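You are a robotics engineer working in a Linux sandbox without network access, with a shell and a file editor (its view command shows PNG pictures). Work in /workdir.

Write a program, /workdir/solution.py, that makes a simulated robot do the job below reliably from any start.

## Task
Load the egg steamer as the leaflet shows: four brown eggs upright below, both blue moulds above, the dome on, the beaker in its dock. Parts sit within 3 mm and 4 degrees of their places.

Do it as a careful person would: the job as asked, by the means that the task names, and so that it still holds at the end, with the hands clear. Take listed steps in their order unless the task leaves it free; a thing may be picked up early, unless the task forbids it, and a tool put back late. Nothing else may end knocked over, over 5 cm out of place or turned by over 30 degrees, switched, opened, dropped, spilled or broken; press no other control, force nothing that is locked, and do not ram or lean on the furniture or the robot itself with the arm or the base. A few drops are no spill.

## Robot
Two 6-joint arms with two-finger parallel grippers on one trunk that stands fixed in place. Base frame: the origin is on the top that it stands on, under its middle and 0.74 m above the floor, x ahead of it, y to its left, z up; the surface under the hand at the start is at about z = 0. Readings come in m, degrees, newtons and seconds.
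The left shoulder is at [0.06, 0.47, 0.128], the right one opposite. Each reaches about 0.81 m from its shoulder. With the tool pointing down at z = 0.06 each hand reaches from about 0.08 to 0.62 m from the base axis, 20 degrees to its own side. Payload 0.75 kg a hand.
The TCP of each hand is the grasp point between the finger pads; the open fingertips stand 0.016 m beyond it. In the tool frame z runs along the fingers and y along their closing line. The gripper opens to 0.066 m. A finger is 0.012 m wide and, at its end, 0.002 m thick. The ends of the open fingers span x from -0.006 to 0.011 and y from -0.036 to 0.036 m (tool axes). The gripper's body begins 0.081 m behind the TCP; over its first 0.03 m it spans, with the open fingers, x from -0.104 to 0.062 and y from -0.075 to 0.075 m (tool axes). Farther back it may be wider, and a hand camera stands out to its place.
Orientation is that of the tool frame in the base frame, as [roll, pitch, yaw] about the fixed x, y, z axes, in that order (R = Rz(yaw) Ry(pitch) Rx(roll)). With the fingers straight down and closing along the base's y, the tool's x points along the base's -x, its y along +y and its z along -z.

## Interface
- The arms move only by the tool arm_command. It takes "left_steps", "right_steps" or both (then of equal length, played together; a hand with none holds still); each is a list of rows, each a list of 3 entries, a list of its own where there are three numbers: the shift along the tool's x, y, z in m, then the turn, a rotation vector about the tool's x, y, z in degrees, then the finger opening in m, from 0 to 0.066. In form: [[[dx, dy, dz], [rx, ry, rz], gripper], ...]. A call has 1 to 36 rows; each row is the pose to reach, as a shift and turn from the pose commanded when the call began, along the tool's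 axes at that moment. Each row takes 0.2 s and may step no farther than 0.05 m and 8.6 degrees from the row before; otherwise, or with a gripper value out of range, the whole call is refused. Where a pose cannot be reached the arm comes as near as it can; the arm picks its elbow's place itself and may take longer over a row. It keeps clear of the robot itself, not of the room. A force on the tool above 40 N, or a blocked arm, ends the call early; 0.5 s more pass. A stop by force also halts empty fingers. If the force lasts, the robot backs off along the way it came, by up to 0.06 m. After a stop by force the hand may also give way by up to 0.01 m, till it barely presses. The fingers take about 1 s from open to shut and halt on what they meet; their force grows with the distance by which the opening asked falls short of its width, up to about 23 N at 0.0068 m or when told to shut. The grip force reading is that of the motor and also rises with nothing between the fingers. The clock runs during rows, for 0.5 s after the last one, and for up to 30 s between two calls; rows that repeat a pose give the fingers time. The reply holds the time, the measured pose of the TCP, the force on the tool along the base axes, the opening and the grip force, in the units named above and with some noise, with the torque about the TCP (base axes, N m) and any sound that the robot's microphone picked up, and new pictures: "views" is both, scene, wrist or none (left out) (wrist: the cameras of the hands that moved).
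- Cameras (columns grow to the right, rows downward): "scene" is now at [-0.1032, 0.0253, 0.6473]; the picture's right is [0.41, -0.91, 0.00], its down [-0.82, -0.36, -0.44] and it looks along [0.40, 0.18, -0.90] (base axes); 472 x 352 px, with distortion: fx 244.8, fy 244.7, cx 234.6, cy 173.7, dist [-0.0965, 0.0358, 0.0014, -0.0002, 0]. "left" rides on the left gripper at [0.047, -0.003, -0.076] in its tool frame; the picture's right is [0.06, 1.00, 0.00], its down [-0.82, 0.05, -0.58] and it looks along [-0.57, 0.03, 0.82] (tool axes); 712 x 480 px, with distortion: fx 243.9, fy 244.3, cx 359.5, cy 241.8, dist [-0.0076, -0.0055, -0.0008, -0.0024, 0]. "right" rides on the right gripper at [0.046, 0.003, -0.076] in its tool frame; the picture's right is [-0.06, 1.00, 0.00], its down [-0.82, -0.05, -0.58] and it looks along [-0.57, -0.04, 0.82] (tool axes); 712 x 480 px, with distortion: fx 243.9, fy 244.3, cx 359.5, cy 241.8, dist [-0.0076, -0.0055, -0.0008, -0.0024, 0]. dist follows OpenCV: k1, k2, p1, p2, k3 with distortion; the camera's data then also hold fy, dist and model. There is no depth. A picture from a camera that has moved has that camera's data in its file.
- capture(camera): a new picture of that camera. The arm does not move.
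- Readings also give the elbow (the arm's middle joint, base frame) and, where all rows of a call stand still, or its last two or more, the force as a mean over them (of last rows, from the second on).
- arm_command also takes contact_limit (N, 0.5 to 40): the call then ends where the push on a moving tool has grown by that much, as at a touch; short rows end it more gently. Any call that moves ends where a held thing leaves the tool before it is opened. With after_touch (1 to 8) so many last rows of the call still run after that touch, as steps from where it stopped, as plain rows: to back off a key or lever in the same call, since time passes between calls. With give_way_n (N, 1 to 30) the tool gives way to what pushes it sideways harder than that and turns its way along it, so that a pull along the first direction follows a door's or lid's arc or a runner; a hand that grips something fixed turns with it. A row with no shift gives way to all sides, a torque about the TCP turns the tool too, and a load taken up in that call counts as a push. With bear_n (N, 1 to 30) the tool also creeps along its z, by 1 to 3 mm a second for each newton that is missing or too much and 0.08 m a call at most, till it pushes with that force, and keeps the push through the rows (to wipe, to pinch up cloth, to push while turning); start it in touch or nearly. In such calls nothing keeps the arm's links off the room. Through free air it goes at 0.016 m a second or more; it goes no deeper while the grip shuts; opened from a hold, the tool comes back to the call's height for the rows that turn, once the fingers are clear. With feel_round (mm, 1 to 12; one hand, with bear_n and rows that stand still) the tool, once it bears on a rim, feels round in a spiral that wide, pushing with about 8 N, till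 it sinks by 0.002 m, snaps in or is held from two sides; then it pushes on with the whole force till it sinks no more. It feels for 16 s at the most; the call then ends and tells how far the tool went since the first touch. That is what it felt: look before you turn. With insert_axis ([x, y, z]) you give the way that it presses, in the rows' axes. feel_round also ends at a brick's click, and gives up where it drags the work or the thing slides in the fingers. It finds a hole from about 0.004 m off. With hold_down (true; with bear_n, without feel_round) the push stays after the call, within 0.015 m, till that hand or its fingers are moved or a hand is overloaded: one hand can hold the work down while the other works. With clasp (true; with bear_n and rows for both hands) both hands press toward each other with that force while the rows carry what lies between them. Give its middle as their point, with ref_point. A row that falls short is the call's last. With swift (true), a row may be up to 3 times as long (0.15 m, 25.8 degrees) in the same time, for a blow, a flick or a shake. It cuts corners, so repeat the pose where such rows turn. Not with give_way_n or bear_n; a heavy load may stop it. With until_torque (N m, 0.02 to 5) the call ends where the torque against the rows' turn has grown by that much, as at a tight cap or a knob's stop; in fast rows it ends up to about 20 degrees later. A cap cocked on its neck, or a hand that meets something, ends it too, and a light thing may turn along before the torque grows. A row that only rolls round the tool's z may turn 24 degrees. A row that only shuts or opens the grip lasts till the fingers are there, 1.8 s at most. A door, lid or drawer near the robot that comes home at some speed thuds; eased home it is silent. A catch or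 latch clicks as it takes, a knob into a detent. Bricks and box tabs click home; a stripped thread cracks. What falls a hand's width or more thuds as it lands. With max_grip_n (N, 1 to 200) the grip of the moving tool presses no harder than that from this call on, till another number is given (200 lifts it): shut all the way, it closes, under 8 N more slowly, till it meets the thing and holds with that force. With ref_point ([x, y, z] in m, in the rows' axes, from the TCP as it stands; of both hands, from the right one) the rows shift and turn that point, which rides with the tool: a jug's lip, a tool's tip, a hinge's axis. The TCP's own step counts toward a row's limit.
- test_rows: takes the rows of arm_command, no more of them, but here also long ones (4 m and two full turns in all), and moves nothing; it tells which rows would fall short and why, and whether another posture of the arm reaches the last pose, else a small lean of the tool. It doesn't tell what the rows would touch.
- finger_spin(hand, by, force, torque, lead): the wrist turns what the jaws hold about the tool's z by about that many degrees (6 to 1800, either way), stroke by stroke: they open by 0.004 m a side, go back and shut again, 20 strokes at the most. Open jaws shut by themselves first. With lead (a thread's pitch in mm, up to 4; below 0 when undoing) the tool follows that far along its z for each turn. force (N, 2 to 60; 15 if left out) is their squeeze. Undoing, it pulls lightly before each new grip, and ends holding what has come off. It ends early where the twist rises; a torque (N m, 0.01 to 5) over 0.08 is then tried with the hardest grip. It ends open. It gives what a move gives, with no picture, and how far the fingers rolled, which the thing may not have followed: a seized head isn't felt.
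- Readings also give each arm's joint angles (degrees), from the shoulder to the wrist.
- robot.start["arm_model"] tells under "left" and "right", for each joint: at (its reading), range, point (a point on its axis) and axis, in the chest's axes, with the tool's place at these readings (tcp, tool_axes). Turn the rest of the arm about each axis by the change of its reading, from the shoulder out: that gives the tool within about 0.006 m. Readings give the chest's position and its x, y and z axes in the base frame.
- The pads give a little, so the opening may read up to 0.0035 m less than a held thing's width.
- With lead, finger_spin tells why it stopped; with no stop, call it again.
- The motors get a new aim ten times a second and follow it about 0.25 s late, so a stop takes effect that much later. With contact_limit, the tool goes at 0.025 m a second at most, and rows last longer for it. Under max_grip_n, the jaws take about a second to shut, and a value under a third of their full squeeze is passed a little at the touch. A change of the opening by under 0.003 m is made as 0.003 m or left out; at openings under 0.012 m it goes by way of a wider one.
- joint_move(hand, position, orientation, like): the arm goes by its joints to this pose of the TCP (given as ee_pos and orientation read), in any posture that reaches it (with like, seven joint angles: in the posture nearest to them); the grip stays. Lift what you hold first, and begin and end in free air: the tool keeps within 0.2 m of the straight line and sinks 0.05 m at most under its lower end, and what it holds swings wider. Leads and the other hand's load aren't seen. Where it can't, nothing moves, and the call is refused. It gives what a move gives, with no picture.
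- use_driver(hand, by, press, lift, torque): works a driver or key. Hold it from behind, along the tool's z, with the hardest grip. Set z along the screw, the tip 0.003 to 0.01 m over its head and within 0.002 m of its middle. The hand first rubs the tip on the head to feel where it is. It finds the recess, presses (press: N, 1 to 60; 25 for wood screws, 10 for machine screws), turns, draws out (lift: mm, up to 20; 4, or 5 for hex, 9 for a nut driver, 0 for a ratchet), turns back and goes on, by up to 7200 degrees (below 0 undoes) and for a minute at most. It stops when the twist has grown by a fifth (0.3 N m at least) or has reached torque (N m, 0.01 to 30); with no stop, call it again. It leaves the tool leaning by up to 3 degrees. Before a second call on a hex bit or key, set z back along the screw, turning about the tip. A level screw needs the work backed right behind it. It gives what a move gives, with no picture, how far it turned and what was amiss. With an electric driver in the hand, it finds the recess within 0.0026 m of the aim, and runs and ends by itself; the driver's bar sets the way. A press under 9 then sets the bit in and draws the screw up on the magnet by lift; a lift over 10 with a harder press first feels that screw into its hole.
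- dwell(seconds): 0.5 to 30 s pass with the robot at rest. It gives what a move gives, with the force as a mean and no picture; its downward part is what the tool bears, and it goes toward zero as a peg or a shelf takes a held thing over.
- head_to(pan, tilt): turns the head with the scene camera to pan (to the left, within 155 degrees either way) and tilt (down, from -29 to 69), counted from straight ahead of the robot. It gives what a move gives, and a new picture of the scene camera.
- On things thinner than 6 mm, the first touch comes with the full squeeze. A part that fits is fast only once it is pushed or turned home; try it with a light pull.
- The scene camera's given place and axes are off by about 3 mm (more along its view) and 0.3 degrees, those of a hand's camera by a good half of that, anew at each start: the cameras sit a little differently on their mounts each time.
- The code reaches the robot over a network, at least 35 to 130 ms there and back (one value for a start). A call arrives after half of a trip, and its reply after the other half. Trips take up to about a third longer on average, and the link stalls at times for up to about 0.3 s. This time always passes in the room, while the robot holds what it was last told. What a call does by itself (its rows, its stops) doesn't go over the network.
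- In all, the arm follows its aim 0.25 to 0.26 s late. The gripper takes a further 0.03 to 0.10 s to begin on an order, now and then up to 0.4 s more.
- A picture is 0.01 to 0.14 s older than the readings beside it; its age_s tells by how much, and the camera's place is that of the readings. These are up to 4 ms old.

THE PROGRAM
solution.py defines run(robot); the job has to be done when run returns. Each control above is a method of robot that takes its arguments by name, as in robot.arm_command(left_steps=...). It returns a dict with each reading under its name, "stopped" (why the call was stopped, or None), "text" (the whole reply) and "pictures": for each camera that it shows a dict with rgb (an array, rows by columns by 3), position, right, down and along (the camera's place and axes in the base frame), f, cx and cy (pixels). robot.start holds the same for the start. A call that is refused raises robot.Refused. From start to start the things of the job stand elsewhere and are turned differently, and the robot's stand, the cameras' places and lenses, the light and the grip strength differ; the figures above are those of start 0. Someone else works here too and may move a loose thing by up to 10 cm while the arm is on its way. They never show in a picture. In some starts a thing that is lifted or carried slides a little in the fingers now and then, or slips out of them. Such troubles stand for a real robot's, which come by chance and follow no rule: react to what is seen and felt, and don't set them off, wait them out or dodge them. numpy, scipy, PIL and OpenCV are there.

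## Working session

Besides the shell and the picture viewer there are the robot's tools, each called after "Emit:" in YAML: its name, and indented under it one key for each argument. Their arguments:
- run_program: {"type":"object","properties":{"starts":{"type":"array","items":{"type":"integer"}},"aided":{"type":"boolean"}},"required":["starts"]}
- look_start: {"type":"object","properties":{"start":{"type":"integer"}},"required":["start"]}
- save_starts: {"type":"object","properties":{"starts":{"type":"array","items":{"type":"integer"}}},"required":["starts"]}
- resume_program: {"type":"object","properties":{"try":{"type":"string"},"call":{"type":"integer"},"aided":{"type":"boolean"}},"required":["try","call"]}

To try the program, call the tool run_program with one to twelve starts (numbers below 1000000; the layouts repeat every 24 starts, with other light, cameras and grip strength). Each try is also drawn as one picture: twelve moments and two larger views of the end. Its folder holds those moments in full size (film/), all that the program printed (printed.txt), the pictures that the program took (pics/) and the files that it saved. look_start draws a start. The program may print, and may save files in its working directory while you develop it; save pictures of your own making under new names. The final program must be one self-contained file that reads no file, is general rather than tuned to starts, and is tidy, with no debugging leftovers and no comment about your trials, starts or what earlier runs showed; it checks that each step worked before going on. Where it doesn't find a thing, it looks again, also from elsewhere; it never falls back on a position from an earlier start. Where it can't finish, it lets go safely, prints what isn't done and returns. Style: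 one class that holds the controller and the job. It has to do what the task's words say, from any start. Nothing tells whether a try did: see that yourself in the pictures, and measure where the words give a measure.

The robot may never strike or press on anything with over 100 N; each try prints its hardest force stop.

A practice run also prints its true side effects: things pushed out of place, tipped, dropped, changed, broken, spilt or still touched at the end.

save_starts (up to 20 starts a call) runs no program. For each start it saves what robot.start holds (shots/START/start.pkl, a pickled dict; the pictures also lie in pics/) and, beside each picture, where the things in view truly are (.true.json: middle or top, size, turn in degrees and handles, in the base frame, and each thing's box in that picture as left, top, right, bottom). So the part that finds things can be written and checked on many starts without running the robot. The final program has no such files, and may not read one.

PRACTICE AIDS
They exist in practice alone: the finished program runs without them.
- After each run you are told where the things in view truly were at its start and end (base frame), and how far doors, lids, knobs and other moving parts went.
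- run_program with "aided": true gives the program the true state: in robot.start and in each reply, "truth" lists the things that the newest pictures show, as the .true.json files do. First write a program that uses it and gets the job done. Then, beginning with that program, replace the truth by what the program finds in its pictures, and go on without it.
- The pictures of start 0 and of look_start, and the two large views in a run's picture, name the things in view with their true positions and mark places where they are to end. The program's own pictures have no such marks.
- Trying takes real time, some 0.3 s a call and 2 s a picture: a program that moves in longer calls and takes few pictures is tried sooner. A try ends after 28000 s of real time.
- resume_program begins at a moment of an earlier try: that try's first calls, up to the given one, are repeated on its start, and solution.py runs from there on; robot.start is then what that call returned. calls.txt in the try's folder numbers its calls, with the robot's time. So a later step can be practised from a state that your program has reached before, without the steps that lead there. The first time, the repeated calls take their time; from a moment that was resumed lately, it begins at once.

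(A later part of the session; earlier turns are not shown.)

```bash
cd /workdir; ls; ls runs | tail -20; wc -l dev/src/*; cat dev/src/p4_job.py
```

```text
dev
pics
runs
shots
solution.py
start0
tools
v
019_start1
019_start2
019_start3
020_start1
020_start3
020_start4
020_start6
020_start7
020_start8
021_start10
021_start11
021_start12
021_start3
021_start4
021_start6
021_start7
021_start9
022_start4
023_start13
023_start14
  195 dev/src/p1_geometry.py
  254 dev/src/p2_shapes.py
  270 dev/src/p3_vision.py
  677 dev/src/p4_job.py
  391 dev/src/p5_job.py
 1787 total
# ---------------------------------------------------------------------------- the job's figures

# Errors of an arm: joint offsets, sag for each N m, the camera's mount; then their deviations.
OFFSET, SAG, MOUNT, ARM_ERRORS = slice(0, 6), slice(6, 12), slice(12, 18), 18
ARM_DOUBT = np.r_[np.array([1.2, 1.2, 1.2, 2, 2, 2, 0.01, 0.1, 0.15, 0.6, 0.6, 0.6]) * DEG,
                  np.full(3, 1.3 * MM), np.full(3, 0.2 * DEG)]
SCENE = slice(2 * ARM_ERRORS, 2 * ARM_ERRORS + 6)
SCENE_DOUBT = np.r_[3 * MM, 3 * MM, 5 * MM, np.full(3, 0.35 * DEG)]

# How far the joints' aims lead their readings: for each N m of weight, for friction, and for friction with each N m.
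LAG = np.array([[0, 0.1, 0.1, 0.3, 0.3, 0.3], [0.16, 0.28, 0.18, 0.17, 0.19, 0.13], [0, 0.04, 0.04, 0.04, 0.04, 0]]) * DEG
LAG_DOUBT = np.r_[np.zeros(6), 0.35 * LAG.ravel()]

ROW_SHIFT, ROW_TURN = 0.035, 7 * DEG
WIDE_OPEN, LEAST_OPEN, FULL_GRIP = 0.066, 0.0122, 200
GOOD_MATCH, POOR_MATCH = 0.6, 0.4
LANDMARKS = ("base", "rack", "tier", "holder")
TRIES = 12
RELAY_EFFORT, DROP_EFFORT, SLANT_EFFORT = 4.5, 0.05 / MM, 0.03 / DEG
# A thing that leans more than this has toppled. It is taken at one of these angles to its axis.
TOPPLED, TOPPLED_PITCHES = 60 * DEG, np.outer((1, -1), np.arange(40, 101, 10)).ravel() * DEG
TOUCH, TOUCH_FORCE = 2.2 * MM, 3.0
WALL_GAP = 0.018
SLIDE, ASIDE = 3.5 * MM, np.array([(0, 0), (0, 0), (1, 1), (-1, -1), (1, -1), (-1, 1)]) * 1.2 * MM

# What is looked for, in this order: how many there are, and the least score that counts as a find.
SOUGHT = {"leaflet": (1, 0.25), "base": (1, 0.38), "holder": (1, 0.25), "rack": (1, 0.27), "dome": (1, 0.42),
          "tier": (1, 0.3), "pan": (1, 0.36), "egg": (4, 0.33), "mould": (2, 0.35), "beaker": (1, 0.2)}


def on_table(pose):
    return bool(pose[Z, 3] < 4 * MM)


def middle_of(thing):
    return (thing.pose @ thing.model.middle)[:3, 3]


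def about_middle(thing, pose, covariance):
    """The doubt of a thing at this pose, from one given along the base's axes at its middle."""
    return seen_from(inverse(frame((pose @ thing.model.middle)[:3, 3])) @ pose, covariance)


def slanted(thing, angle):
    """A held thing's pose, swung about its middle toward the line of the fingers."""
    pivot, axis = frame(middle_of(thing)), unit(np.cross(thing.pose[:3, Z], (0, 0, -1)))
    return pivot @ pose_of(np.r_[0, 0, 0, angle * axis]) @ inverse(pivot) @ thing.pose


def goal_at(pose, seat=None, drop=0.0, slant=0.0):
    return Record(pose=raised(pose, drop), seat=seat, drop=drop, slant=slant, effort=DROP_EFFORT * drop + SLANT_EFFORT * slant)


def easiest(ways):
    return min(ways, key=lambda way: way.effort)


def grip(height, depth, width, slack, force, pitches, tilt=1.5, press=2.5, sway=2.0):
    """How a part is held: at what height, how far beyond the TCP, its width there, the slack of the open fingers,
    the squeeze (N) and the hand's pitches; how far it may lean in its seat, how far it is pressed beyond it,
    and how far it tends to tip in the fingers."""
    return Record(point=np.array([0, 0, height * MM]), depth=depth * MM, width=width * MM, slack=slack * MM, force=force,
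                  release=(width + slack / 3) * MM, press=press * MM, pitches=np.array(pitches) * DEG, sway=sway,
                  limits=np.array([3.2 * MM, 2.8 * MM, tilt * DEG, 3.5 * DEG]))


GRIPS = {
    "pan": grip(15, 11.5, 2.7, 10, FULL_GRIP, (0,), tilt=2.5),
    "rack": grip(43, 5, 16, 20, FULL_GRIP, (0, 10, 20, 30, -10, -20)),
    "egg": grip(30, 9, 43, 19, 13, (0, 12, 24, 36, -12, -24), tilt=2.8, press=0, sway=0.6),
    "tier": grip(78, 4, 13, 20, FULL_GRIP, (0, 10, 20, 30, 40, -10)),
    "mould": grip(27, 6, 48, 17, 6, (0, 12, 24, 36, -12, -24), tilt=3.5),
    "dome": grip(59, 7, 28, 20, FULL_GRIP, (0, 10, 20, 30, -10, -20)),
    "beaker": grip(54, 9, 35.5, 20, 8, (0, 10, 20, 30, 40, 50, -10, -20, -30, -40), tilt=4),
}


def step(kind, host, places, height, entry, drops=(0,), slants=()):
    """A part goes to one of these places on its host, which guides it from the entry's height on.

    Where the hand has no room to follow it all the way down, it slides the last bit, one of the drops, by itself.
    A part that has toppled may first be rested there at one of the slants, and then be taken anew.
    """
    return Record(kind=kind, host=host, seats=frame([(x * MM, y * MM, height * MM) for x, y in places]),
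                  entry=entry * MM, drops=np.array(drops) * MM, slants=np.array(slants) * DEG)


STEPS = [step("pan", "base", [(0, 0)], 28.3, 22, drops=[15]), step("rack", "base", [(0, 0)], 50.4, 10),
         step("egg", "rack", RACK_HOLES, -12.3, 8, slants=[15, 30, 45]), step("tier", "base", [(0, 0)], 54.4, 7),
         step("mould", "tier", TIER_RINGS, 55.8, 5), step("dome", "tier", [(0, 0)], 55.8, 7),
         step("beaker", "base", [DOCK], 8, 20, drops=[0, 6, 12])]


# ---------------------------------------------------------------------------- controller and job

class SteamerLoader:
    """A step that goes wrong raises RuntimeError; the job then looks round and tries it afresh."""

    def __init__(self, robot):
        self.robot = robot
        self.errors = np.zeros(SCENE.stop)
        self.doubt = np.diag(np.r_[ARM_DOUBT, ARM_DOUBT, SCENE_DOUBT] ** 2)
        self.things = []
        self.overview = None
        self.tries, self.random = 0, np.random.default_rng(0)
        self.arms = [self.new_arm(name, index) for index, name in enumerate(("left", "right"))]
        self.note(robot.start)
        for arm in self.arms:
            self.forget_aim(arm)
            arm.mount = inverse(arm.read_pose) @ camera_as_read(robot.start["pictures"][arm.name])
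        for kind, (count, _) in SOUGHT.items():
            for _ in range(count):
                self.add_thing(kind)
        self.base = next(thing for thing in self.things if thing.kind == "base")
        self.table_edge = self.arms[0].links.shoulder[Y] + TURRET[0, 2]

    def new_arm(self, name, index):
        links = links_of(self.robot.start["arm_model"][name], np.array(self.robot.start["chest position"]))
        return Record(name=name, links=links, slot=slice(index * ARM_ERRORS, (index + 1) * ARM_ERRORS), joints=None,
                      held=None, calibrated=False, opening=WIDE_OPEN, squeeze=FULL_GRIP, lag=LAG, lag_doubt=np.diag(LAG_DOUBT ** 2),
                      rest=frame(links.shoulder * [0, 1, 0] + (0.25, 0, 0.27)) @ pointing(0))

    # ------------------------------------------------------------------------ what is known

    def note(self, reply):
        """Take in the readings of a reply. The farther a joint turns, the less its old offset holds."""
        for arm in self.arms:
            if arm.name + "_ee_pos" in reply:
                rotation = Rotation.from_euler("xyz", reply[arm.name + "_orientation"], degrees=True).as_matrix()
                arm.read_pose = frame(reply[arm.name + "_ee_pos"], rotation)
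                arm.gap, arm.force = reply[arm.name + "_finger_gap"], reply[arm.name + "_force"]
                joints = joints_for(arm.links, arm.read_pose)
                if arm.joints is not None:
                    index = np.arange(6) + arm.slot.start
                    self.doubt[index, index] += (0.1 * DEG) ** 2 * abs(joints - arm.joints)
                arm.joints = joints
        return reply

    def load(self, arm):
        return arm.held.model.mass if arm.held else 0.0

    def tool_pose(self, arm, joints=None, errors=None):
        """Where the tool truly is at these readings."""
        joints = arm.joints if joints is None else joints
        errors = (self.errors if errors is None else errors)[..., arm.slot]
        torques = weight_torques(arm.links, joints, self.load(arm))
        return chain(arm.links, joints + errors[..., OFFSET] + errors[..., SAG] * torques).tool

    def readings_for(self, arm, poses):
        """The joint readings at which the tool truly has these poses."""
        aims = poses
        for _ in range(3):
            aims = aims @ inverse(self.tool_pose(arm, joints_for(arm.links, aims))) @ poses
        return joints_for(arm.links, aims)

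    def camera_pose(self, view, errors=None):
        errors = self.errors if errors is None else errors
        if view.arm is None:
            return view.as_read @ pose_of(errors[..., SCENE])
        return self.tool_pose(view.arm, view.joints, errors) @ view.arm.mount @ pose_of(errors[..., view.arm.slot][..., MOUNT])

    def place_of(self, thing, errors=None):
        return self.tool_pose(thing.holder, errors=errors) @ thing.pose if thing.holder else thing.pose

    def of_kind(self, kind):
        return [thing for thing in self.things if thing.kind == kind and not thing.lost]

    def add_thing(self, kind):
        slot = slice(len(self.doubt), len(self.doubt) + 6)
        self.doubt = np.pad(self.doubt, (0, 6))
        self.things.append(Record(kind=kind, model=SHAPES[kind], slot=slot, pose=frame((9, 9, 0)), holder=None, seat=None,
                                  lost=True, fresh=True, votes=0, doubtful=False, sought=False, misfits=0, misses=[]))

    def riders(self, thing):
        """The parts that go along when this thing is moved."""
        return [other for other in self.things if thing is self.base and other.seat is not None]

    def lose(self, thing):
        """A seated part counts as lost together with the base, and is found again with it."""
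        thing = thing if thing.seat is None else self.base
        for other in [thing] + self.riders(thing):
            other.lost, other.sought = True, False

    def assume(self, thing, pose, doubt):
        """Forget what was known of a thing's pose and begin again from this one."""
        thing.pose, thing.lost = pose, False
        self.doubt[thing.slot] = self.doubt[:, thing.slot] = 0
        self.doubt[thing.slot, thing.slot] = doubt

    # ------------------------------------------------------------------------ looking

    def look(self, arm=None):
        """A new view from a hand's camera or the scene camera, with the robot's own bodies masked."""
        name = arm.name if arm else "scene"
        picture = self.robot.capture(camera=name)["pictures"][name]
        view = view_of(picture)
        view.arm, view.as_read = arm, camera_as_read(picture)
        if arm:
            view.joints = arm.joints = joints_for(arm.links, view.as_read @ inverse(arm.mount))
        into_camera = inverse(self.camera_pose(view))
        for other in self.arms:
            bodies = [moved(self.tool_pose(other), points) for points in hand_bodies(other.gap)]
            if other is arm:
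                bodies = bodies[:2]
            else:
                limbs = chain(other.links, other.joints)
                cube = grid((-0.03, 0.03), (-0.03, 0.03), (-0.03, 0.03))
                bodies += [np.vstack([limbs.elbow + cube, end + cube]) for end in (limbs.wrist, other.links.shoulder)]
            mask_bodies(view, [moved(into_camera, points) for points in bodies], 7 if arm else 2)
        return view

    def blockers(self, thing, pose, eye):
        """The other things that may stand between an eye and a thing at this pose."""
        found = []
        for other in self.things:
            if other is not thing and not other.lost:
                place = self.place_of(other)
                sight, offset = eye - pose[:3, 3], place[:3, 3] - pose[:3, 3]
                aside = length(offset - np.clip(offset @ sight / (sight @ sight), 0, 1) * sight)
                if aside < thing.model.radius + other.model.radius + other.model.height:
                    found.append((inverse(place) @ pose, other.model.blocks))
        return found + [(inverse(other.pose) @ thing.pose, other.model.blocks) for other in self.riders(thing) if other.lost]

    def relation(self, view, thing):
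        """A thing's pose in the camera's frame, and how it changes with all that the filter keeps."""
        errors = self.errors + NUDGE * np.vstack([np.zeros(len(self.errors)), np.eye(len(self.errors))])
        poses = inverse(self.camera_pose(view, errors)) @ self.place_of(thing, errors)
        slopes = np.zeros((6, len(self.doubt)))
        slopes[:, :len(self.errors)] = twist_of(inverse(poses[0]) @ poses[1:]).T / NUDGE
        slopes[:, thing.slot] = np.eye(6)
        return poses[0], slopes

    def fit(self, view, thing, slack=0.0):
        """Fit a thing to a view, allowing for the filter's doubt and this much more."""
        guess, slopes = self.relation(view, thing)
        camera, place = self.camera_pose(view), self.place_of(thing)
        doubt = slopes @ self.doubt @ slopes.T + fit_bias(view, thing.model, guess) + slack
        sway = np.sqrt(np.trace(doubt[:3, :3]) + np.trace(doubt[3:, 3:]) * thing.model.radius ** 2)
        wide = sway * view.focal[0] / length(guess[:3, 3]) > 2.5
        fit = best_fit(view, thing.model, guess, doubt, self.blockers(thing, place, camera[:3, 3]), wide)
        if fit:
            fit.slack = slack
        return fit

    def absorb(self, view, thing, fit):
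        """Update the filter with a fit."""
        self.doubt[thing.slot, thing.slot] += fit.slack
        noise = np.eye(len(fit.pulls)) + fit.slopes @ fit_bias(view, thing.model, fit.pose) @ fit.slopes.T
        errors, poses = self.errors, [other.pose for other in self.things]
        change = np.zeros(len(self.doubt))
        for _ in range(2):
            guess, slopes = self.relation(view, thing)
            slopes = fit.slopes @ slopes
            surprise = fit.pulls - fit.slopes @ twist_of(inverse(fit.pose) @ guess) + slopes @ change
            gain = np.linalg.solve(slopes @ self.doubt @ slopes.T + noise, slopes @ self.doubt).T
            change = gain @ surprise
            self.errors = errors + change[:len(errors)]
            for other, pose in zip(self.things, poses):
                other.pose = pose @ pose_of(change[other.slot])
        kept = np.eye(len(self.doubt)) - gain @ slopes
        self.doubt = kept @ self.doubt @ kept.T + gain @ noise @ gain.T

    def measure(self, view, thing, slack=None, least=POOR_MATCH):
        """True if the thing shows where it was expected or within the slack, False if not, None if it is hidden."""
        fit = self.fit(view, thing)
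        if fit is None or fit.count < 20:
            return None
        if slack is not None and (fit.match < GOOD_MATCH or fit.strain > 12):
            wider = self.fit(view, thing, slack)
            if (wider and wider.count >= 20 and wider.strain < 18
                    and wider.match - 0.004 * wider.strain > fit.match - 0.004 * fit.strain + 0.08):
< truncated lines 308-477 >
...share in ((0.3, 0.6), (0.17, 0.35), (0.15, 1.1), (0.42, 0.9))]
                for spot in [self.base.pose[:2, 3] + (0.02, 0)] * (not self.base.lost) + spots:
                    pose = frame((*spot, 0.24)) @ pointing(0)
                    if not arm.held and self.reachable(arm, pose) and self.attempt(self.travel, arm, pose):
                        yield arm
                self.park(arm)

        for arm in lookouts():
            self.review(self.look(arm))
            if not any(thing.lost and (thing.kind in needed or not thing.sought) for thing in self.things):
                return
        for thing in self.things:
            thing.sought = thing.lost

    def bare_spots(self, thing):
        """Upright poses, well apart, at which the last overview shows room to set a thing down."""
        view, room = self.overview, thing.model.radius + 0.012
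        camera = self.camera_pose(view)
        spots = grid(np.arange(0.06, 0.5, 0.01), np.arange(-0.15, 0.65, 0.01), [0])
        for other in self.arms:
            spots = spots[length(spots[:, :2] - other.links.shoulder[:2]) > 0.12 + room]
        spots = spots[self.vacant(spots, thing, room)]
        pixels = project(view, moved(inverse(camera) @ frame(spots), np.vstack([ring(disc(r / MM), 0) for r in (room / 2, room)]) * MM))
        plain = (colour_maps(view, camera)["table"][cells(view, pixels)] > 0.3) | ~in_sight(view, pixels)
        spots = spots[plain.mean(-1) > 0.9]
        ranks = sum(self.vacant(spots, thing, room + more).astype(float) for more in (0.01, 0.02, 0.03))
        chosen = []
        while len(spots) and ranks.max() >= 0:
            chosen.append(spots[ranks.argmax()])
            ranks[length(spots - chosen[-1]) < 0.06] = -1
        return list(frame(np.reshape(chosen, (-1, 3)), about(Z, heading(self.place_of(thing)))))

    # ------------------------------------------------------------------------ room to move

    def reachable(self, arm, poses):
        joints = joints_for(arm.links, poses)
        span = length(poses[..., :3, 3] - arm.links.hand * poses[..., :3, Z] - arm.links.shoulder)
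        within = (joints > arm.links.limits[:, 0] + 7 * DEG) & (joints < arm.links.limits[:, 1] - 7 * DEG)
        return within.all(-1) & (span < REACH + MM) & (joints[..., 4] > 14 * DEG) & (abs(joints[..., 3]) < 100 * DEG)

    def feasible(self, arm, path):
        return within_reach(arm.links, path, self.table_edge - 0.042)

    def clearance(self, arm, poses, gap, apart=(), cargo=False):
        """The least room round the hand, the arm and, with cargo, the held thing at each of these tool poses."""
        points, extra = hand_points(gap)
        if cargo and arm.held:
            skin = moved(arm.held.pose, arm.held.model.skin)
            points, extra = np.vstack([points, skin]), np.r_[extra, np.zeros(len(skin))]
        limbs = chain(arm.links, joints_for(arm.links, poses))
        forearm = limbs.wrist[:, None] + np.linspace(0, 1, 9)[:, None] * (limbs.elbow - limbs.wrist)[:, None]
        crook = limbs.crook[:, None] + np.array([[-0.03], [0.03]]) * limbs.axes[1][:, None]
        points, extra = np.concatenate([moved(poses, points), forearm, crook], 1), np.r_[extra, np.full(9, 0.04), 0.025, 0.025]
        obstacles = [(np.eye(4), MAST)] + [(frame(other.links.shoulder * [1, 1, 0]), TURRET) for other in self.arms]
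        obstacles += [(thing.pose, thing.model.blocks) for thing in self.things
                      if not thing.lost and not thing.holder and not any(thing is other for other in apart)]
        room = np.minimum(np.minimum(points[..., Z], self.table_edge + WALL_GAP - points[..., Y]), 0.05 + extra)
        for pose, blocks in obstacles:
            local = moved(inverse(pose), points)
            low = np.r_[(blocks[:, :2] - blocks[:, 2:4]).min(0), blocks[:, 5].min()] - 0.09
            high = np.r_[(blocks[:, :2] + blocks[:, 2:4]).max(0), blocks[:, 6].max()] + 0.09
            near = (length(np.maximum(np.maximum(low - local, local - high) + 0.09, 0)) < room)
            room[near] = np.minimum(room[near], distance_from(blocks, local[near]))
        return (room - extra).min(-1)

    def whim(self, count=None):
        """Chance costs that grow with the failed tries, so that a choice that failed isn't made over and over."""
        return 0.3 * max(self.tries - 1, 0) * self.random.random(count)

    def effort(self, arm, poses, gap, apart=(), rise=0.03):
        """How awkward it is to work at each of these tool poses and to come down to it; infinite if it can't be done."""
        flat = poses.reshape(-1, 4, 4)
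        efforts = np.full(len(flat), np.inf)
        able = self.reachable(arm, flat) & self.reachable(arm, raised(flat, rise)) & (flat[:, Z, Z] < -0.45)
        if able.any():
            room = np.minimum(self.clearance(arm, flat[able], gap, apart), self.clearance(arm, raised(flat[able], rise), gap, apart))
            joints = joints_for(arm.links, flat[able])
            span = length(chain(arm.links, joints).wrist - arm.links.shoulder)
            efforts[able] = (np.where(room > 1.5 * MM, 2 * np.maximum(1 - room / 0.012, 0) ** 2, np.inf)
                             + np.maximum(span - 0.54, 0) / 0.04 + np.maximum(30 * DEG - joints[:, 4], 0) / (15 * DEG)
                             + 0.15 * joints[:, 5] ** 2 + 0.5 * joints[:, 3] ** 2 + 1.25 * (np.pi - lean(flat[able])) ** 2
                             + self.whim(len(joints)))
        return efforts.reshape(poses.shape[:-2])

    def paths(self, arm, start, goal):
        """Ways from one tool pose to another: up, across and down, the lowest and most direct first."""
        swing = heading(goal @ inverse(start))
        rest = twist_of(inverse(spin(swing) @ start) @ goal) * [0, 0, 0, 1, 1, 1]
        sideways = unit(np.cross((0, 0, 1), (goal - start)[:3, 3]))
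        options = itertools.product((0, 0.02, 0.04, 0.07, 0.11, 0.16), (0, 0.04, -0.04, 0.09, -0.09, 0.16, -0.16), (True, False))
        for extra, bulge, level in sorted(options, key=lambda option: option[0] + 0.7 * abs(option[1])):
            heights = extra + (np.full(2, max(start[Z, 3], goal[Z, 3])) if level else np.r_[start[Z, 3], goal[Z, 3]])
            up, down = (upward(end, height - end[Z, 3]) for end, height in zip((start, goal), heights))
            for turn in (swing, swing - np.sign(swing) * 2 * np.pi)[:1 + (abs(swing) > 45 * DEG)]:
                run = length(goal[:3, 3] - start[:3, 3]) + 2 * abs(bulge)
                shares = np.linspace(0, 1, 2 + int(max(run / 0.015, abs(turn) / (6 * DEG), length(rest) / (6 * DEG))))[:, None]
                across = spin(turn * shares[:, 0]) @ start @ pose_of(shares * rest)
                across[:, :3, 3] = ((1 - shares) * up[-1, :3, 3] + shares * down[-1, :3, 3]
                                    + 4 * shares * (1 - shares) * bulge * sideways)
                yield self.feasible(arm, np.concatenate([up, across, down[::-1]]))

    def route(self, arm, goal):
        """A path to the goal with room all the way, or else the best one that is nowhere tighter than at its ends."""
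        start = self.tool_pose(arm)
        gap = max(arm.gap, arm.opening)
        ends = self.clearance(arm, np.stack([start, goal]), gap, cargo=True)
        best = -0.02, None
        for path in self.paths(arm, start, goal):
            joints = joints_for(arm.links, path)
            margins = np.minimum(joints - arm.links.limits[:, 0], arm.links.limits[:, 1] - joints)
            if margins.min() < 2 * DEG or abs(np.diff(joints, axis=0)).max() > 35 * DEG:
                continue
            from_ends = length(path[:, None, :3, 3] - [start[:3, 3], goal[:3, 3]])
            wanted = np.minimum((ends - 2 * MM + 0.25 * np.maximum(from_ends - 0.02, 0)).min(1), 0.02)
            for stride in (6, 1):
                room = self.clearance(arm, path[::stride], gap, cargo=True)
                shortfall = (room - wanted[::stride]).min()
                if shortfall <= best[0] or room.min() < min(ends.min() - 3 * MM, 5 * MM):
                    break
            else:
                best = shortfall, path
                if shortfall > 0:
                    break
        if best[1] is None:
            raise RuntimeError(f"no clear way for the {arm.name} hand")
        return best[1]

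    # ------------------------------------------------------------------------ moving

    def lag_terms(self, arm, joints, side):
        """What the joints' lag grows with. Side is the way that each joint last turned, or 0."""
        torques = weight_torques(arm.links, joints, self.load(arm))
        return np.stack([-torques, side, side * abs(torques)])

    def forget_aim(self, arm):
        """The commanded pose isn't read, so it is guessed at the start and after a stop."""
        arm.aim = chain(arm.links, arm.joints + (arm.lag * self.lag_terms(arm, arm.joints, np.zeros(6))).sum(0)).tool
        arm.lag_doubt[:6, :6] += seen_from(inverse(arm.aim), spread(4, 0.7))

    def learn_lag(self, arm, side):
        """Correct the commanded pose and the lag by how far the joints that turned ended behind their aims."""
        aims = joints_for(arm.links, NUDGES @ arm.aim)
        response = (aims[1:] - aims[0]).T / NUDGE
        terms = self.lag_terms(arm, arm.joints, side)
        scatter = seen_from(inverse(arm.aim), spread(0.6, 0.15))
        arm.lag_doubt[:6, :6] += 0.05 * scatter
        slopes = np.hstack([-response, *map(np.diag, terms)])
        noise = response @ scatter @ response.T + np.diag(np.where(side, 0.08 * DEG, 0.6 * DEG) ** 2)
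        surprise = aims[0] - arm.joints - (arm.lag * terms).sum(0)
        strain = surprise @ np.linalg.solve(slopes @ arm.lag_doubt @ slopes.T + noise, surprise)
        arm.lag_doubt[:6, :6] += 0.5 * max(strain - 15, 0) * scatter
        gain = np.linalg.solve(slopes @ arm.lag_doubt @ slopes.T + noise, slopes @ arm.lag_doubt).T
        change = gain @ surprise
        arm.aim, arm.lag = pose_of(change[:6]) @ arm.aim, arm.lag + change[6:].reshape(LAG.shape)
        arm.lag_doubt -= gain @ slopes @ arm.lag_doubt
        arm.lag_doubt[:6, :6] += 0.3 * np.outer(change[:6], change[:6])

    def command(self, arm, aims):
        """Send these commanded tool poses as rows, in calls that each turn the tool by less than half a turn."""
        while aims:
            twists = itertools.takewhile(lambda twist: length(twist[3:]) < 170 * DEG, twist_of(inverse(arm.aim) @ aims[:36]))
            rows = [[twist[:3].tolist(), (twist[3:] / DEG).tolist(), arm.opening] for twist in twists]
            reply = self.note(self.robot.arm_command(**{arm.name + "_steps": rows}, views="none", max_grip_n=arm.squeeze))
            arm.aim, aims = aims[len(rows) - 1], aims[len(rows):]
            if reply["stopped"]:
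                self.forget_aim(arm)
                raise RuntimeError(f"the {arm.name} arm was stopped: {reply['stopped']}")

    def follow(self, arm, path, pace=ROW_SHIFT, free=True):
        """Lead the tool along true poses, aiming ahead of the joints by their lag. In free air, learn that lag."""
        joints = np.vstack([arm.joints, self.readings_for(arm, np.array(path))])
        tools = chain(arm.links, joints).tool
        steps = twist_of(inverse(tools[:-1]) @ tools[1:])
        run = np.r_[0, np.cumsum(np.maximum(length(steps[:, :3]) / pace, length(steps[:, 3:]) / ROW_TURN) + 1e-6)]
        shares = np.linspace(0, 1, 2 + int(1.4 * run[-1]))[1:]
        shares -= 0.4 * np.sin(2 * np.pi * shares) / (2 * np.pi)
        aims, reached, turned, side = [arm.aim], arm.joints, arm.joints, np.zeros(6)
        for here in np.stack([np.interp(shares * run[-1], run, column) for column in joints.T], -1):
            turning = abs(here - reached) > 0.06 * DEG
            turned = np.where(turning & (side * (here - reached) < 0), reached, turned)
            side, reached = np.where(turning, np.sign(here - reached), side), np.where(turning, here, reached)
            aim = chain(arm.links, here + (arm.lag * self.lag_terms(arm, here, side)).sum(0)).tool
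            twist = twist_of(inverse(aims[-1]) @ aim)
            count = 1 + int(max(length(twist[:3]) / 0.048, length(twist[3:]) / (8.3 * DEG)))
            aims += list(aims[-1] @ pose_of(np.arange(1, count + 1)[:, None] / count * twist))
        self.command(arm, aims[1:] + aims[-1:])
        if free:
            self.learn_lag(arm, side * (side * (arm.joints - turned) > (1.2 if pace == ROW_SHIFT else 0.2) * DEG))

    def travel(self, arm, goal):
        self.follow(arm, self.route(arm, goal))

    def glide(self, arm, goal, pace=0.012, free=True):
        """Go straight to a pose near by."""
        start = self.tool_pose(arm)
        twist = twist_of(inverse(start) @ goal)
        if length(twist[:3]) > 0.07 or length(twist[3:]) > 25 * DEG:
            raise RuntimeError(f"the {arm.name} hand is too far from its goal")
        self.follow(arm, start @ pose_of(np.linspace(0, 1, 2 + int(length(twist[:3]) / 0.01))[1:, None] * twist), pace, free)

    def settle(self, arm, goal, tolerance, point=np.eye(4)):
        """Go to a pose near by, and correct till a point that rides with the tool is within the tolerance sideways."""
        for _ in range(3):
            self.glide(arm, goal)
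            miss = twist_of(inverse(goal @ point) @ self.tool_pose(arm) @ point)
            shift = (goal @ point)[:3, :3] @ miss[:3]
            if length(shift[:2]) < tolerance and abs(shift[Z]) < 2 * tolerance and length(miss[3:]) < tolerance / 0.07:
                return

    def touch_down(self, arm, goal):
        """Lower the tool to the goal in short stages, but stop at a touch. Tells how far above the goal it ended."""
        while True:
            left = max(self.tool_pose(arm)[Z, 3] - goal[Z, 3] - 5.5 * MM, 0.0)
            left *= left > 1.5 * MM
            self.glide(arm, raised(goal, left), 0.004, free=False)
            short = self.tool_pose(arm)[Z, 3] - goal[Z, 3]
            if not left or short - left > TOUCH * (1 if arm.force[Z] > TOUCH_FORCE else 2.3):
                return short

    def feel_round(self, arm):
        """Let the arm feel in a small spiral for the seat on whose rim the held part rests."""
        rows, down = [[[0, 0, 0], [0, 0, 0], arm.opening]] * 3, -self.tool_pose(arm)[Z, :3]
        self.note(self.robot.arm_command(**{arm.name + "_steps": rows}, views="none", bear_n=4, feel_round=5, insert_axis=down.tolist()))
        self.forget_aim(arm)

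    def rise(self, arm, height):
        """Go straight up, as far as the arm reaches."""
        self.follow(arm, self.feasible(arm, upward(self.tool_pose(arm), height)), 0.015)

    def set_fingers(self, arm, opening, squeeze=FULL_GRIP):
        arm.opening, arm.squeeze = float(min(opening, WIDE_OPEN)), squeeze
        self.command(arm, [arm.aim] * 3)

    def park(self, arm):
        if length(self.tool_pose(arm)[:3, 3] - arm.rest[:3, 3]) > 0.05:
            self.travel(arm, arm.rest)
```

```bash
cd /workdir; sed -n 255,432p dev/src/p4_job.py
```

```text
            gain = np.linalg.solve(slopes @ self.doubt @ slopes.T + noise, slopes @ self.doubt).T
            change = gain @ surprise
            self.errors = errors + change[:len(errors)]
            for other, pose in zip(self.things, poses):
                other.pose = pose @ pose_of(change[other.slot])
        kept = np.eye(len(self.doubt)) - gain @ slopes
        self.doubt = kept @ self.doubt @ kept.T + gain @ noise @ gain.T

    def measure(self, view, thing, slack=None, least=POOR_MATCH):
        """True if the thing shows where it was expected or within the slack, False if not, None if it is hidden."""
        fit = self.fit(view, thing)
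        if fit is None or fit.count < 20:
            return None
        if slack is not None and (fit.match < GOOD_MATCH or fit.strain > 12):
            wider = self.fit(view, thing, slack)
            if (wider and wider.count >= 20 and wider.strain < 18
                    and wider.match - 0.004 * wider.strain > fit.match - 0.004 * fit.strain + 0.08):
                fit = wider
        if fit.match < least or fit.strain > 60:
            return False
        self.absorb(view, thing, fit)
        return True

    def settle_turn(self, view, thing):
        """From afar a thing's quarter turns look alike. Views from close by vote on them with the edges that match."""
        pose, votes = thing.pose, []
        quarters = spin(np.arange(0, max(thing.model.period - DEG, DEG), np.pi / 2))
        for quarter in quarters:
            thing.pose = pose @ quarter
            fit = self.fit(view, thing, self.slack_of(thing))
            votes.append(fit.count * (fit.match - POOR_MATCH) if fit else 0.0)
        votes = thing.votes + np.array(votes)
        thing.pose, thing.fresh, thing.votes = pose, np.sum(votes > votes.max() - 12) > 1, np.roll(votes, -votes.argmax())
        if votes.argmax():
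            self.assume(thing, pose @ quarters[votes.argmax()], self.slack_of(thing) / 2)

    def settle_stance(self, view, thing):
        """If a thing that can topple doesn't look as thought, see whether it stands or lies otherwise."""
        fit = self.fit(view, thing, self.slack_of(thing))
        if fit and fit.match < 0.7:
            options = self.stances(view, thing, self.footing(thing, middle_of(thing)), np.inf)
            match, pose = max(options, key=lambda option: option[0], default=(0, None))
            if match > fit.match + 0.12:
                self.assume(thing, pose, about_middle(thing, pose, spread(4, 8, 2, 4)))

    def slack_of(self, thing):
        """How a thing may have shifted since it was last seen: in the fingers, or on what it stands on."""
        if thing.holder:
            return seen_from(thing.pose, np.diag(np.r_[4 * MM, 1 * MM, 5 * MM, 3 * DEG, 8 * DEG, 3 * DEG] ** 2))
        if thing.seat is not None:
            return about_middle(thing, thing.pose, spread(3, 3, 0.3, 0.3))
        return about_middle(thing, thing.pose, spread(8, 8, 0.1, 0.1) if on_table(thing.pose) else spread(3, 5, 7, 7))

    def study(self, arm, *subjects, strict=False):
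        """Look with a hand's camera and measure the subjects and the large things near by. Tells how each subject did.

        A strict look asks for a good match, though for less each time that a thing has missed it.
        """
        view = self.look(arm)
        eye = self.camera_pose(view)[:3, 3]
        for thing in self.things:
            if (thing.kind in LANDMARKS and not (thing.lost or thing.fresh) and length(self.place_of(thing)[:3, 3] - eye) < 0.35
                    and not any(thing is subject for subject in subjects)):
                self.measure(view, thing)
        for thing in subjects:
            if thing.fresh:
                self.settle_turn(view, thing)
            if thing.model.toppled and not thing.holder:
                self.settle_stance(view, thing)
        return [self.measure(view, thing, self.slack_of(thing),
                             max(POOR_MATCH, strict * (GOOD_MATCH - 0.06 * (len(thing.misses) + bool(thing.model.period)))))
                for thing in subjects]

    def vacant(self, spots, thing, room=0.008):
        """Whether these spots on the table have so much room from all other things."""
        free = block_distances(MAST[:1], spots[:, None])[:, 0] > room - 0.008
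        for other in self.things:
            if other is not thing and not other.lost and not other.holder:
                if (other.kind, thing.kind) != ("holder", "egg") or not thing.lost:
                    upright = frame(middle_of(other), about(Z, heading(other.pose)))
                    free &= block_distances(other.model.blocks, moved(inverse(upright), spots)[:, None]).min(-1) > room
        return free

    def footing(self, thing, spot):
        """Where an upright thing's foot is at this spot: on the table or, for an egg, in the holder or the rack."""
        for kind, reach, height in (("holder", HOLDER[X], 3), ("rack", TRAY[X], STEPS[2].seats[0, Z, 3] / MM)):
            for host in self.of_kind(kind) * (thing.kind == "egg"):
                if abs(moved(inverse(host.pose), spot[None])[0, :2]).max() < reach * MM:
                    return frame((*spot[:2], host.pose[Z, 3] + height * MM))
        return frame((*spot[:2], 0))

    def stances(self, view, thing, foot, enough):
        """Fit a thing upright on this foot and, unless that matches well enough, lying there. Gives matches and poses."""
        camera, lifted = self.camera_pose(view), foot[Z, 3] > MM
        upright = spread(5, 6 if thing.model.period else 0.3, *((0.5, 0.3) if on_table(foot) else (3, 4)))
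        guesses = [(foot, upright, 1.0)] + [(raised(foot @ pose, 0.01 * lifted), spread(5, 15, 1 + 3 * lifted, 5), 0.9)
                                            for pose in thing.model.toppled]
        for pose, doubt, credit in guesses:
            fit = best_fit(view, thing.model, inverse(camera) @ pose, about_middle(thing, pose, doubt),
                           self.blockers(thing, pose, camera[:3, 3]), True)
            if fit and fit.count >= 20:
                yield credit * fit.match, camera @ fit.pose
                if pose is foot and fit.match > enough:
                    break

    def looks_of(self, thing, eye):
        """A thing's shape, with the colours that it and the parts in it show to an eye."""
        parts = [(np.eye(4), thing)] + [(rider.on_base, rider) for rider in self.riders(thing)]
        patches, eye = [], moved(inverse(thing.pose), eye[None])[0]
        for pose, part in parts:
            blockers = [(inverse(place), other.model.blocks) for place, other in parts if other is not part]
            for colour, points, weight in part.model.patches:
                shown = unblocked(moved(pose, points), eye, blockers)
                if shown.any() and (weight > 0 or part is thing):
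                    patches.append((colour, moved(pose, points[shown]), weight * shown.mean()))
        return Record(**{**vars(thing.model), "patches": patches})

    def candidates(self, view, thing):
        """Poses on the table or in its seat at which a view may show the thing, each with a score."""
        camera, enough = self.camera_pose(view), 0.7 if self.tries else 0.0
        spacing = 0.005 if thing.model.radius < 0.05 else 0.01
        spots = grid(np.arange(-0.04, 0.68, spacing), np.arange(-0.36, 0.78, spacing), [0])
        if thing.kind == "leaflet":
            spots = spots[(spots[:, X] > 0.4) & (spots[:, Y] > -0.1)]
        looks = self.looks_of(thing, camera[:3, 3])
        for rough in colour_candidates(view, camera, looks, spots[self.vacant(spots, thing)], 3):
            for match, pose in self.stances(view, thing, self.footing(thing, rough[:3, 3]) @ spin(heading(rough)), enough):
                spot = (pose @ thing.model.middle)[:3, 3]
                if self.vacant(spot[None], thing):
                    level = self.footing(thing, spot) @ spin(heading(pose))
                    score = match * colour_scores(view, camera, looks, np.stack([pose, level])).max()
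                    yield score, pose if lean(pose) > TOPPLED else level
        for task in self.steps_left()[:1]:
            for seat in self.free_seats(task, thing).values() if task.kind == thing.kind and not self.base.lost else ():
                for match, pose in self.stances(view, thing, seat, enough):
                    yield match * colour_scores(view, camera, looks, pose), pose

    def search(self, view, thing):
        """Look for a thing all over the table.

        Less is asked of a find near its last place, as parts may cover it, and after failed tries; more is asked
        where a close look has missed it.
        """
        def credit(spot):
            return ((1.4 if length((spot - thing.pose[:3, 3])[:2]) < 0.12 else 1)
                    * 0.75 ** sum(length(spot - missed) < 0.01 for missed in thing.misses))

        finds = [(score * credit(pose[:3, 3]), pose) for score, pose in self.candidates(view, thing)]
        score, pose = max(finds, key=lambda find: find[0], default=(0, None))
        if score > SOUGHT[thing.kind][1] * 0.88 ** min(self.tries, 5):
            thing.pose, thing.fresh, thing.votes = pose, True, 0
            self.assume(thing, pose, self.slack_of(thing) / 2)
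            for rider in self.riders(thing):
                self.assume(rider, pose @ rider.on_base, spread(5, 6, 1, 0.5))

    def note_overview(self, view):
        """Keep the scene camera's view, and see how far the table goes on the left, where a wall stands."""
        camera, sides = self.camera_pose(view), np.arange(self.table_edge, 0.9, 0.005)
        pixels = project(view, moved(inverse(camera), grid(sides, np.arange(0, 0.7, 0.01), [0])[:, [1, 0, 2]]))
        plain = (colour_maps(view, camera)["table"][cells(view, pixels)] > 0.3) & in_sight(view, pixels)
        known = np.cumprod(plain.reshape(len(sides), -1).mean(1) > 0.25).sum()
        self.overview, self.table_edge = view, sides[max(known - 1, 0)]

    def review(self, view):
        """Check the loose things against a view, and search it for those that are lost."""
        if view.arm is None:
            self.note_overview(view)
        loose = [thing for thing in self.things if not thing.holder and thing.seat is None]
        for thing in loose:
            if not thing.lost and thing.kind != "leaflet" and self.measure(view, thing) is False:
                self.lose(thing)
        for thing in loose:
            if thing.lost:
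                self.search(view, thing)

    def look_round(self, needed):
        """Review the table; while something is missing, again with the arms aside and then through the hands' cameras.
```

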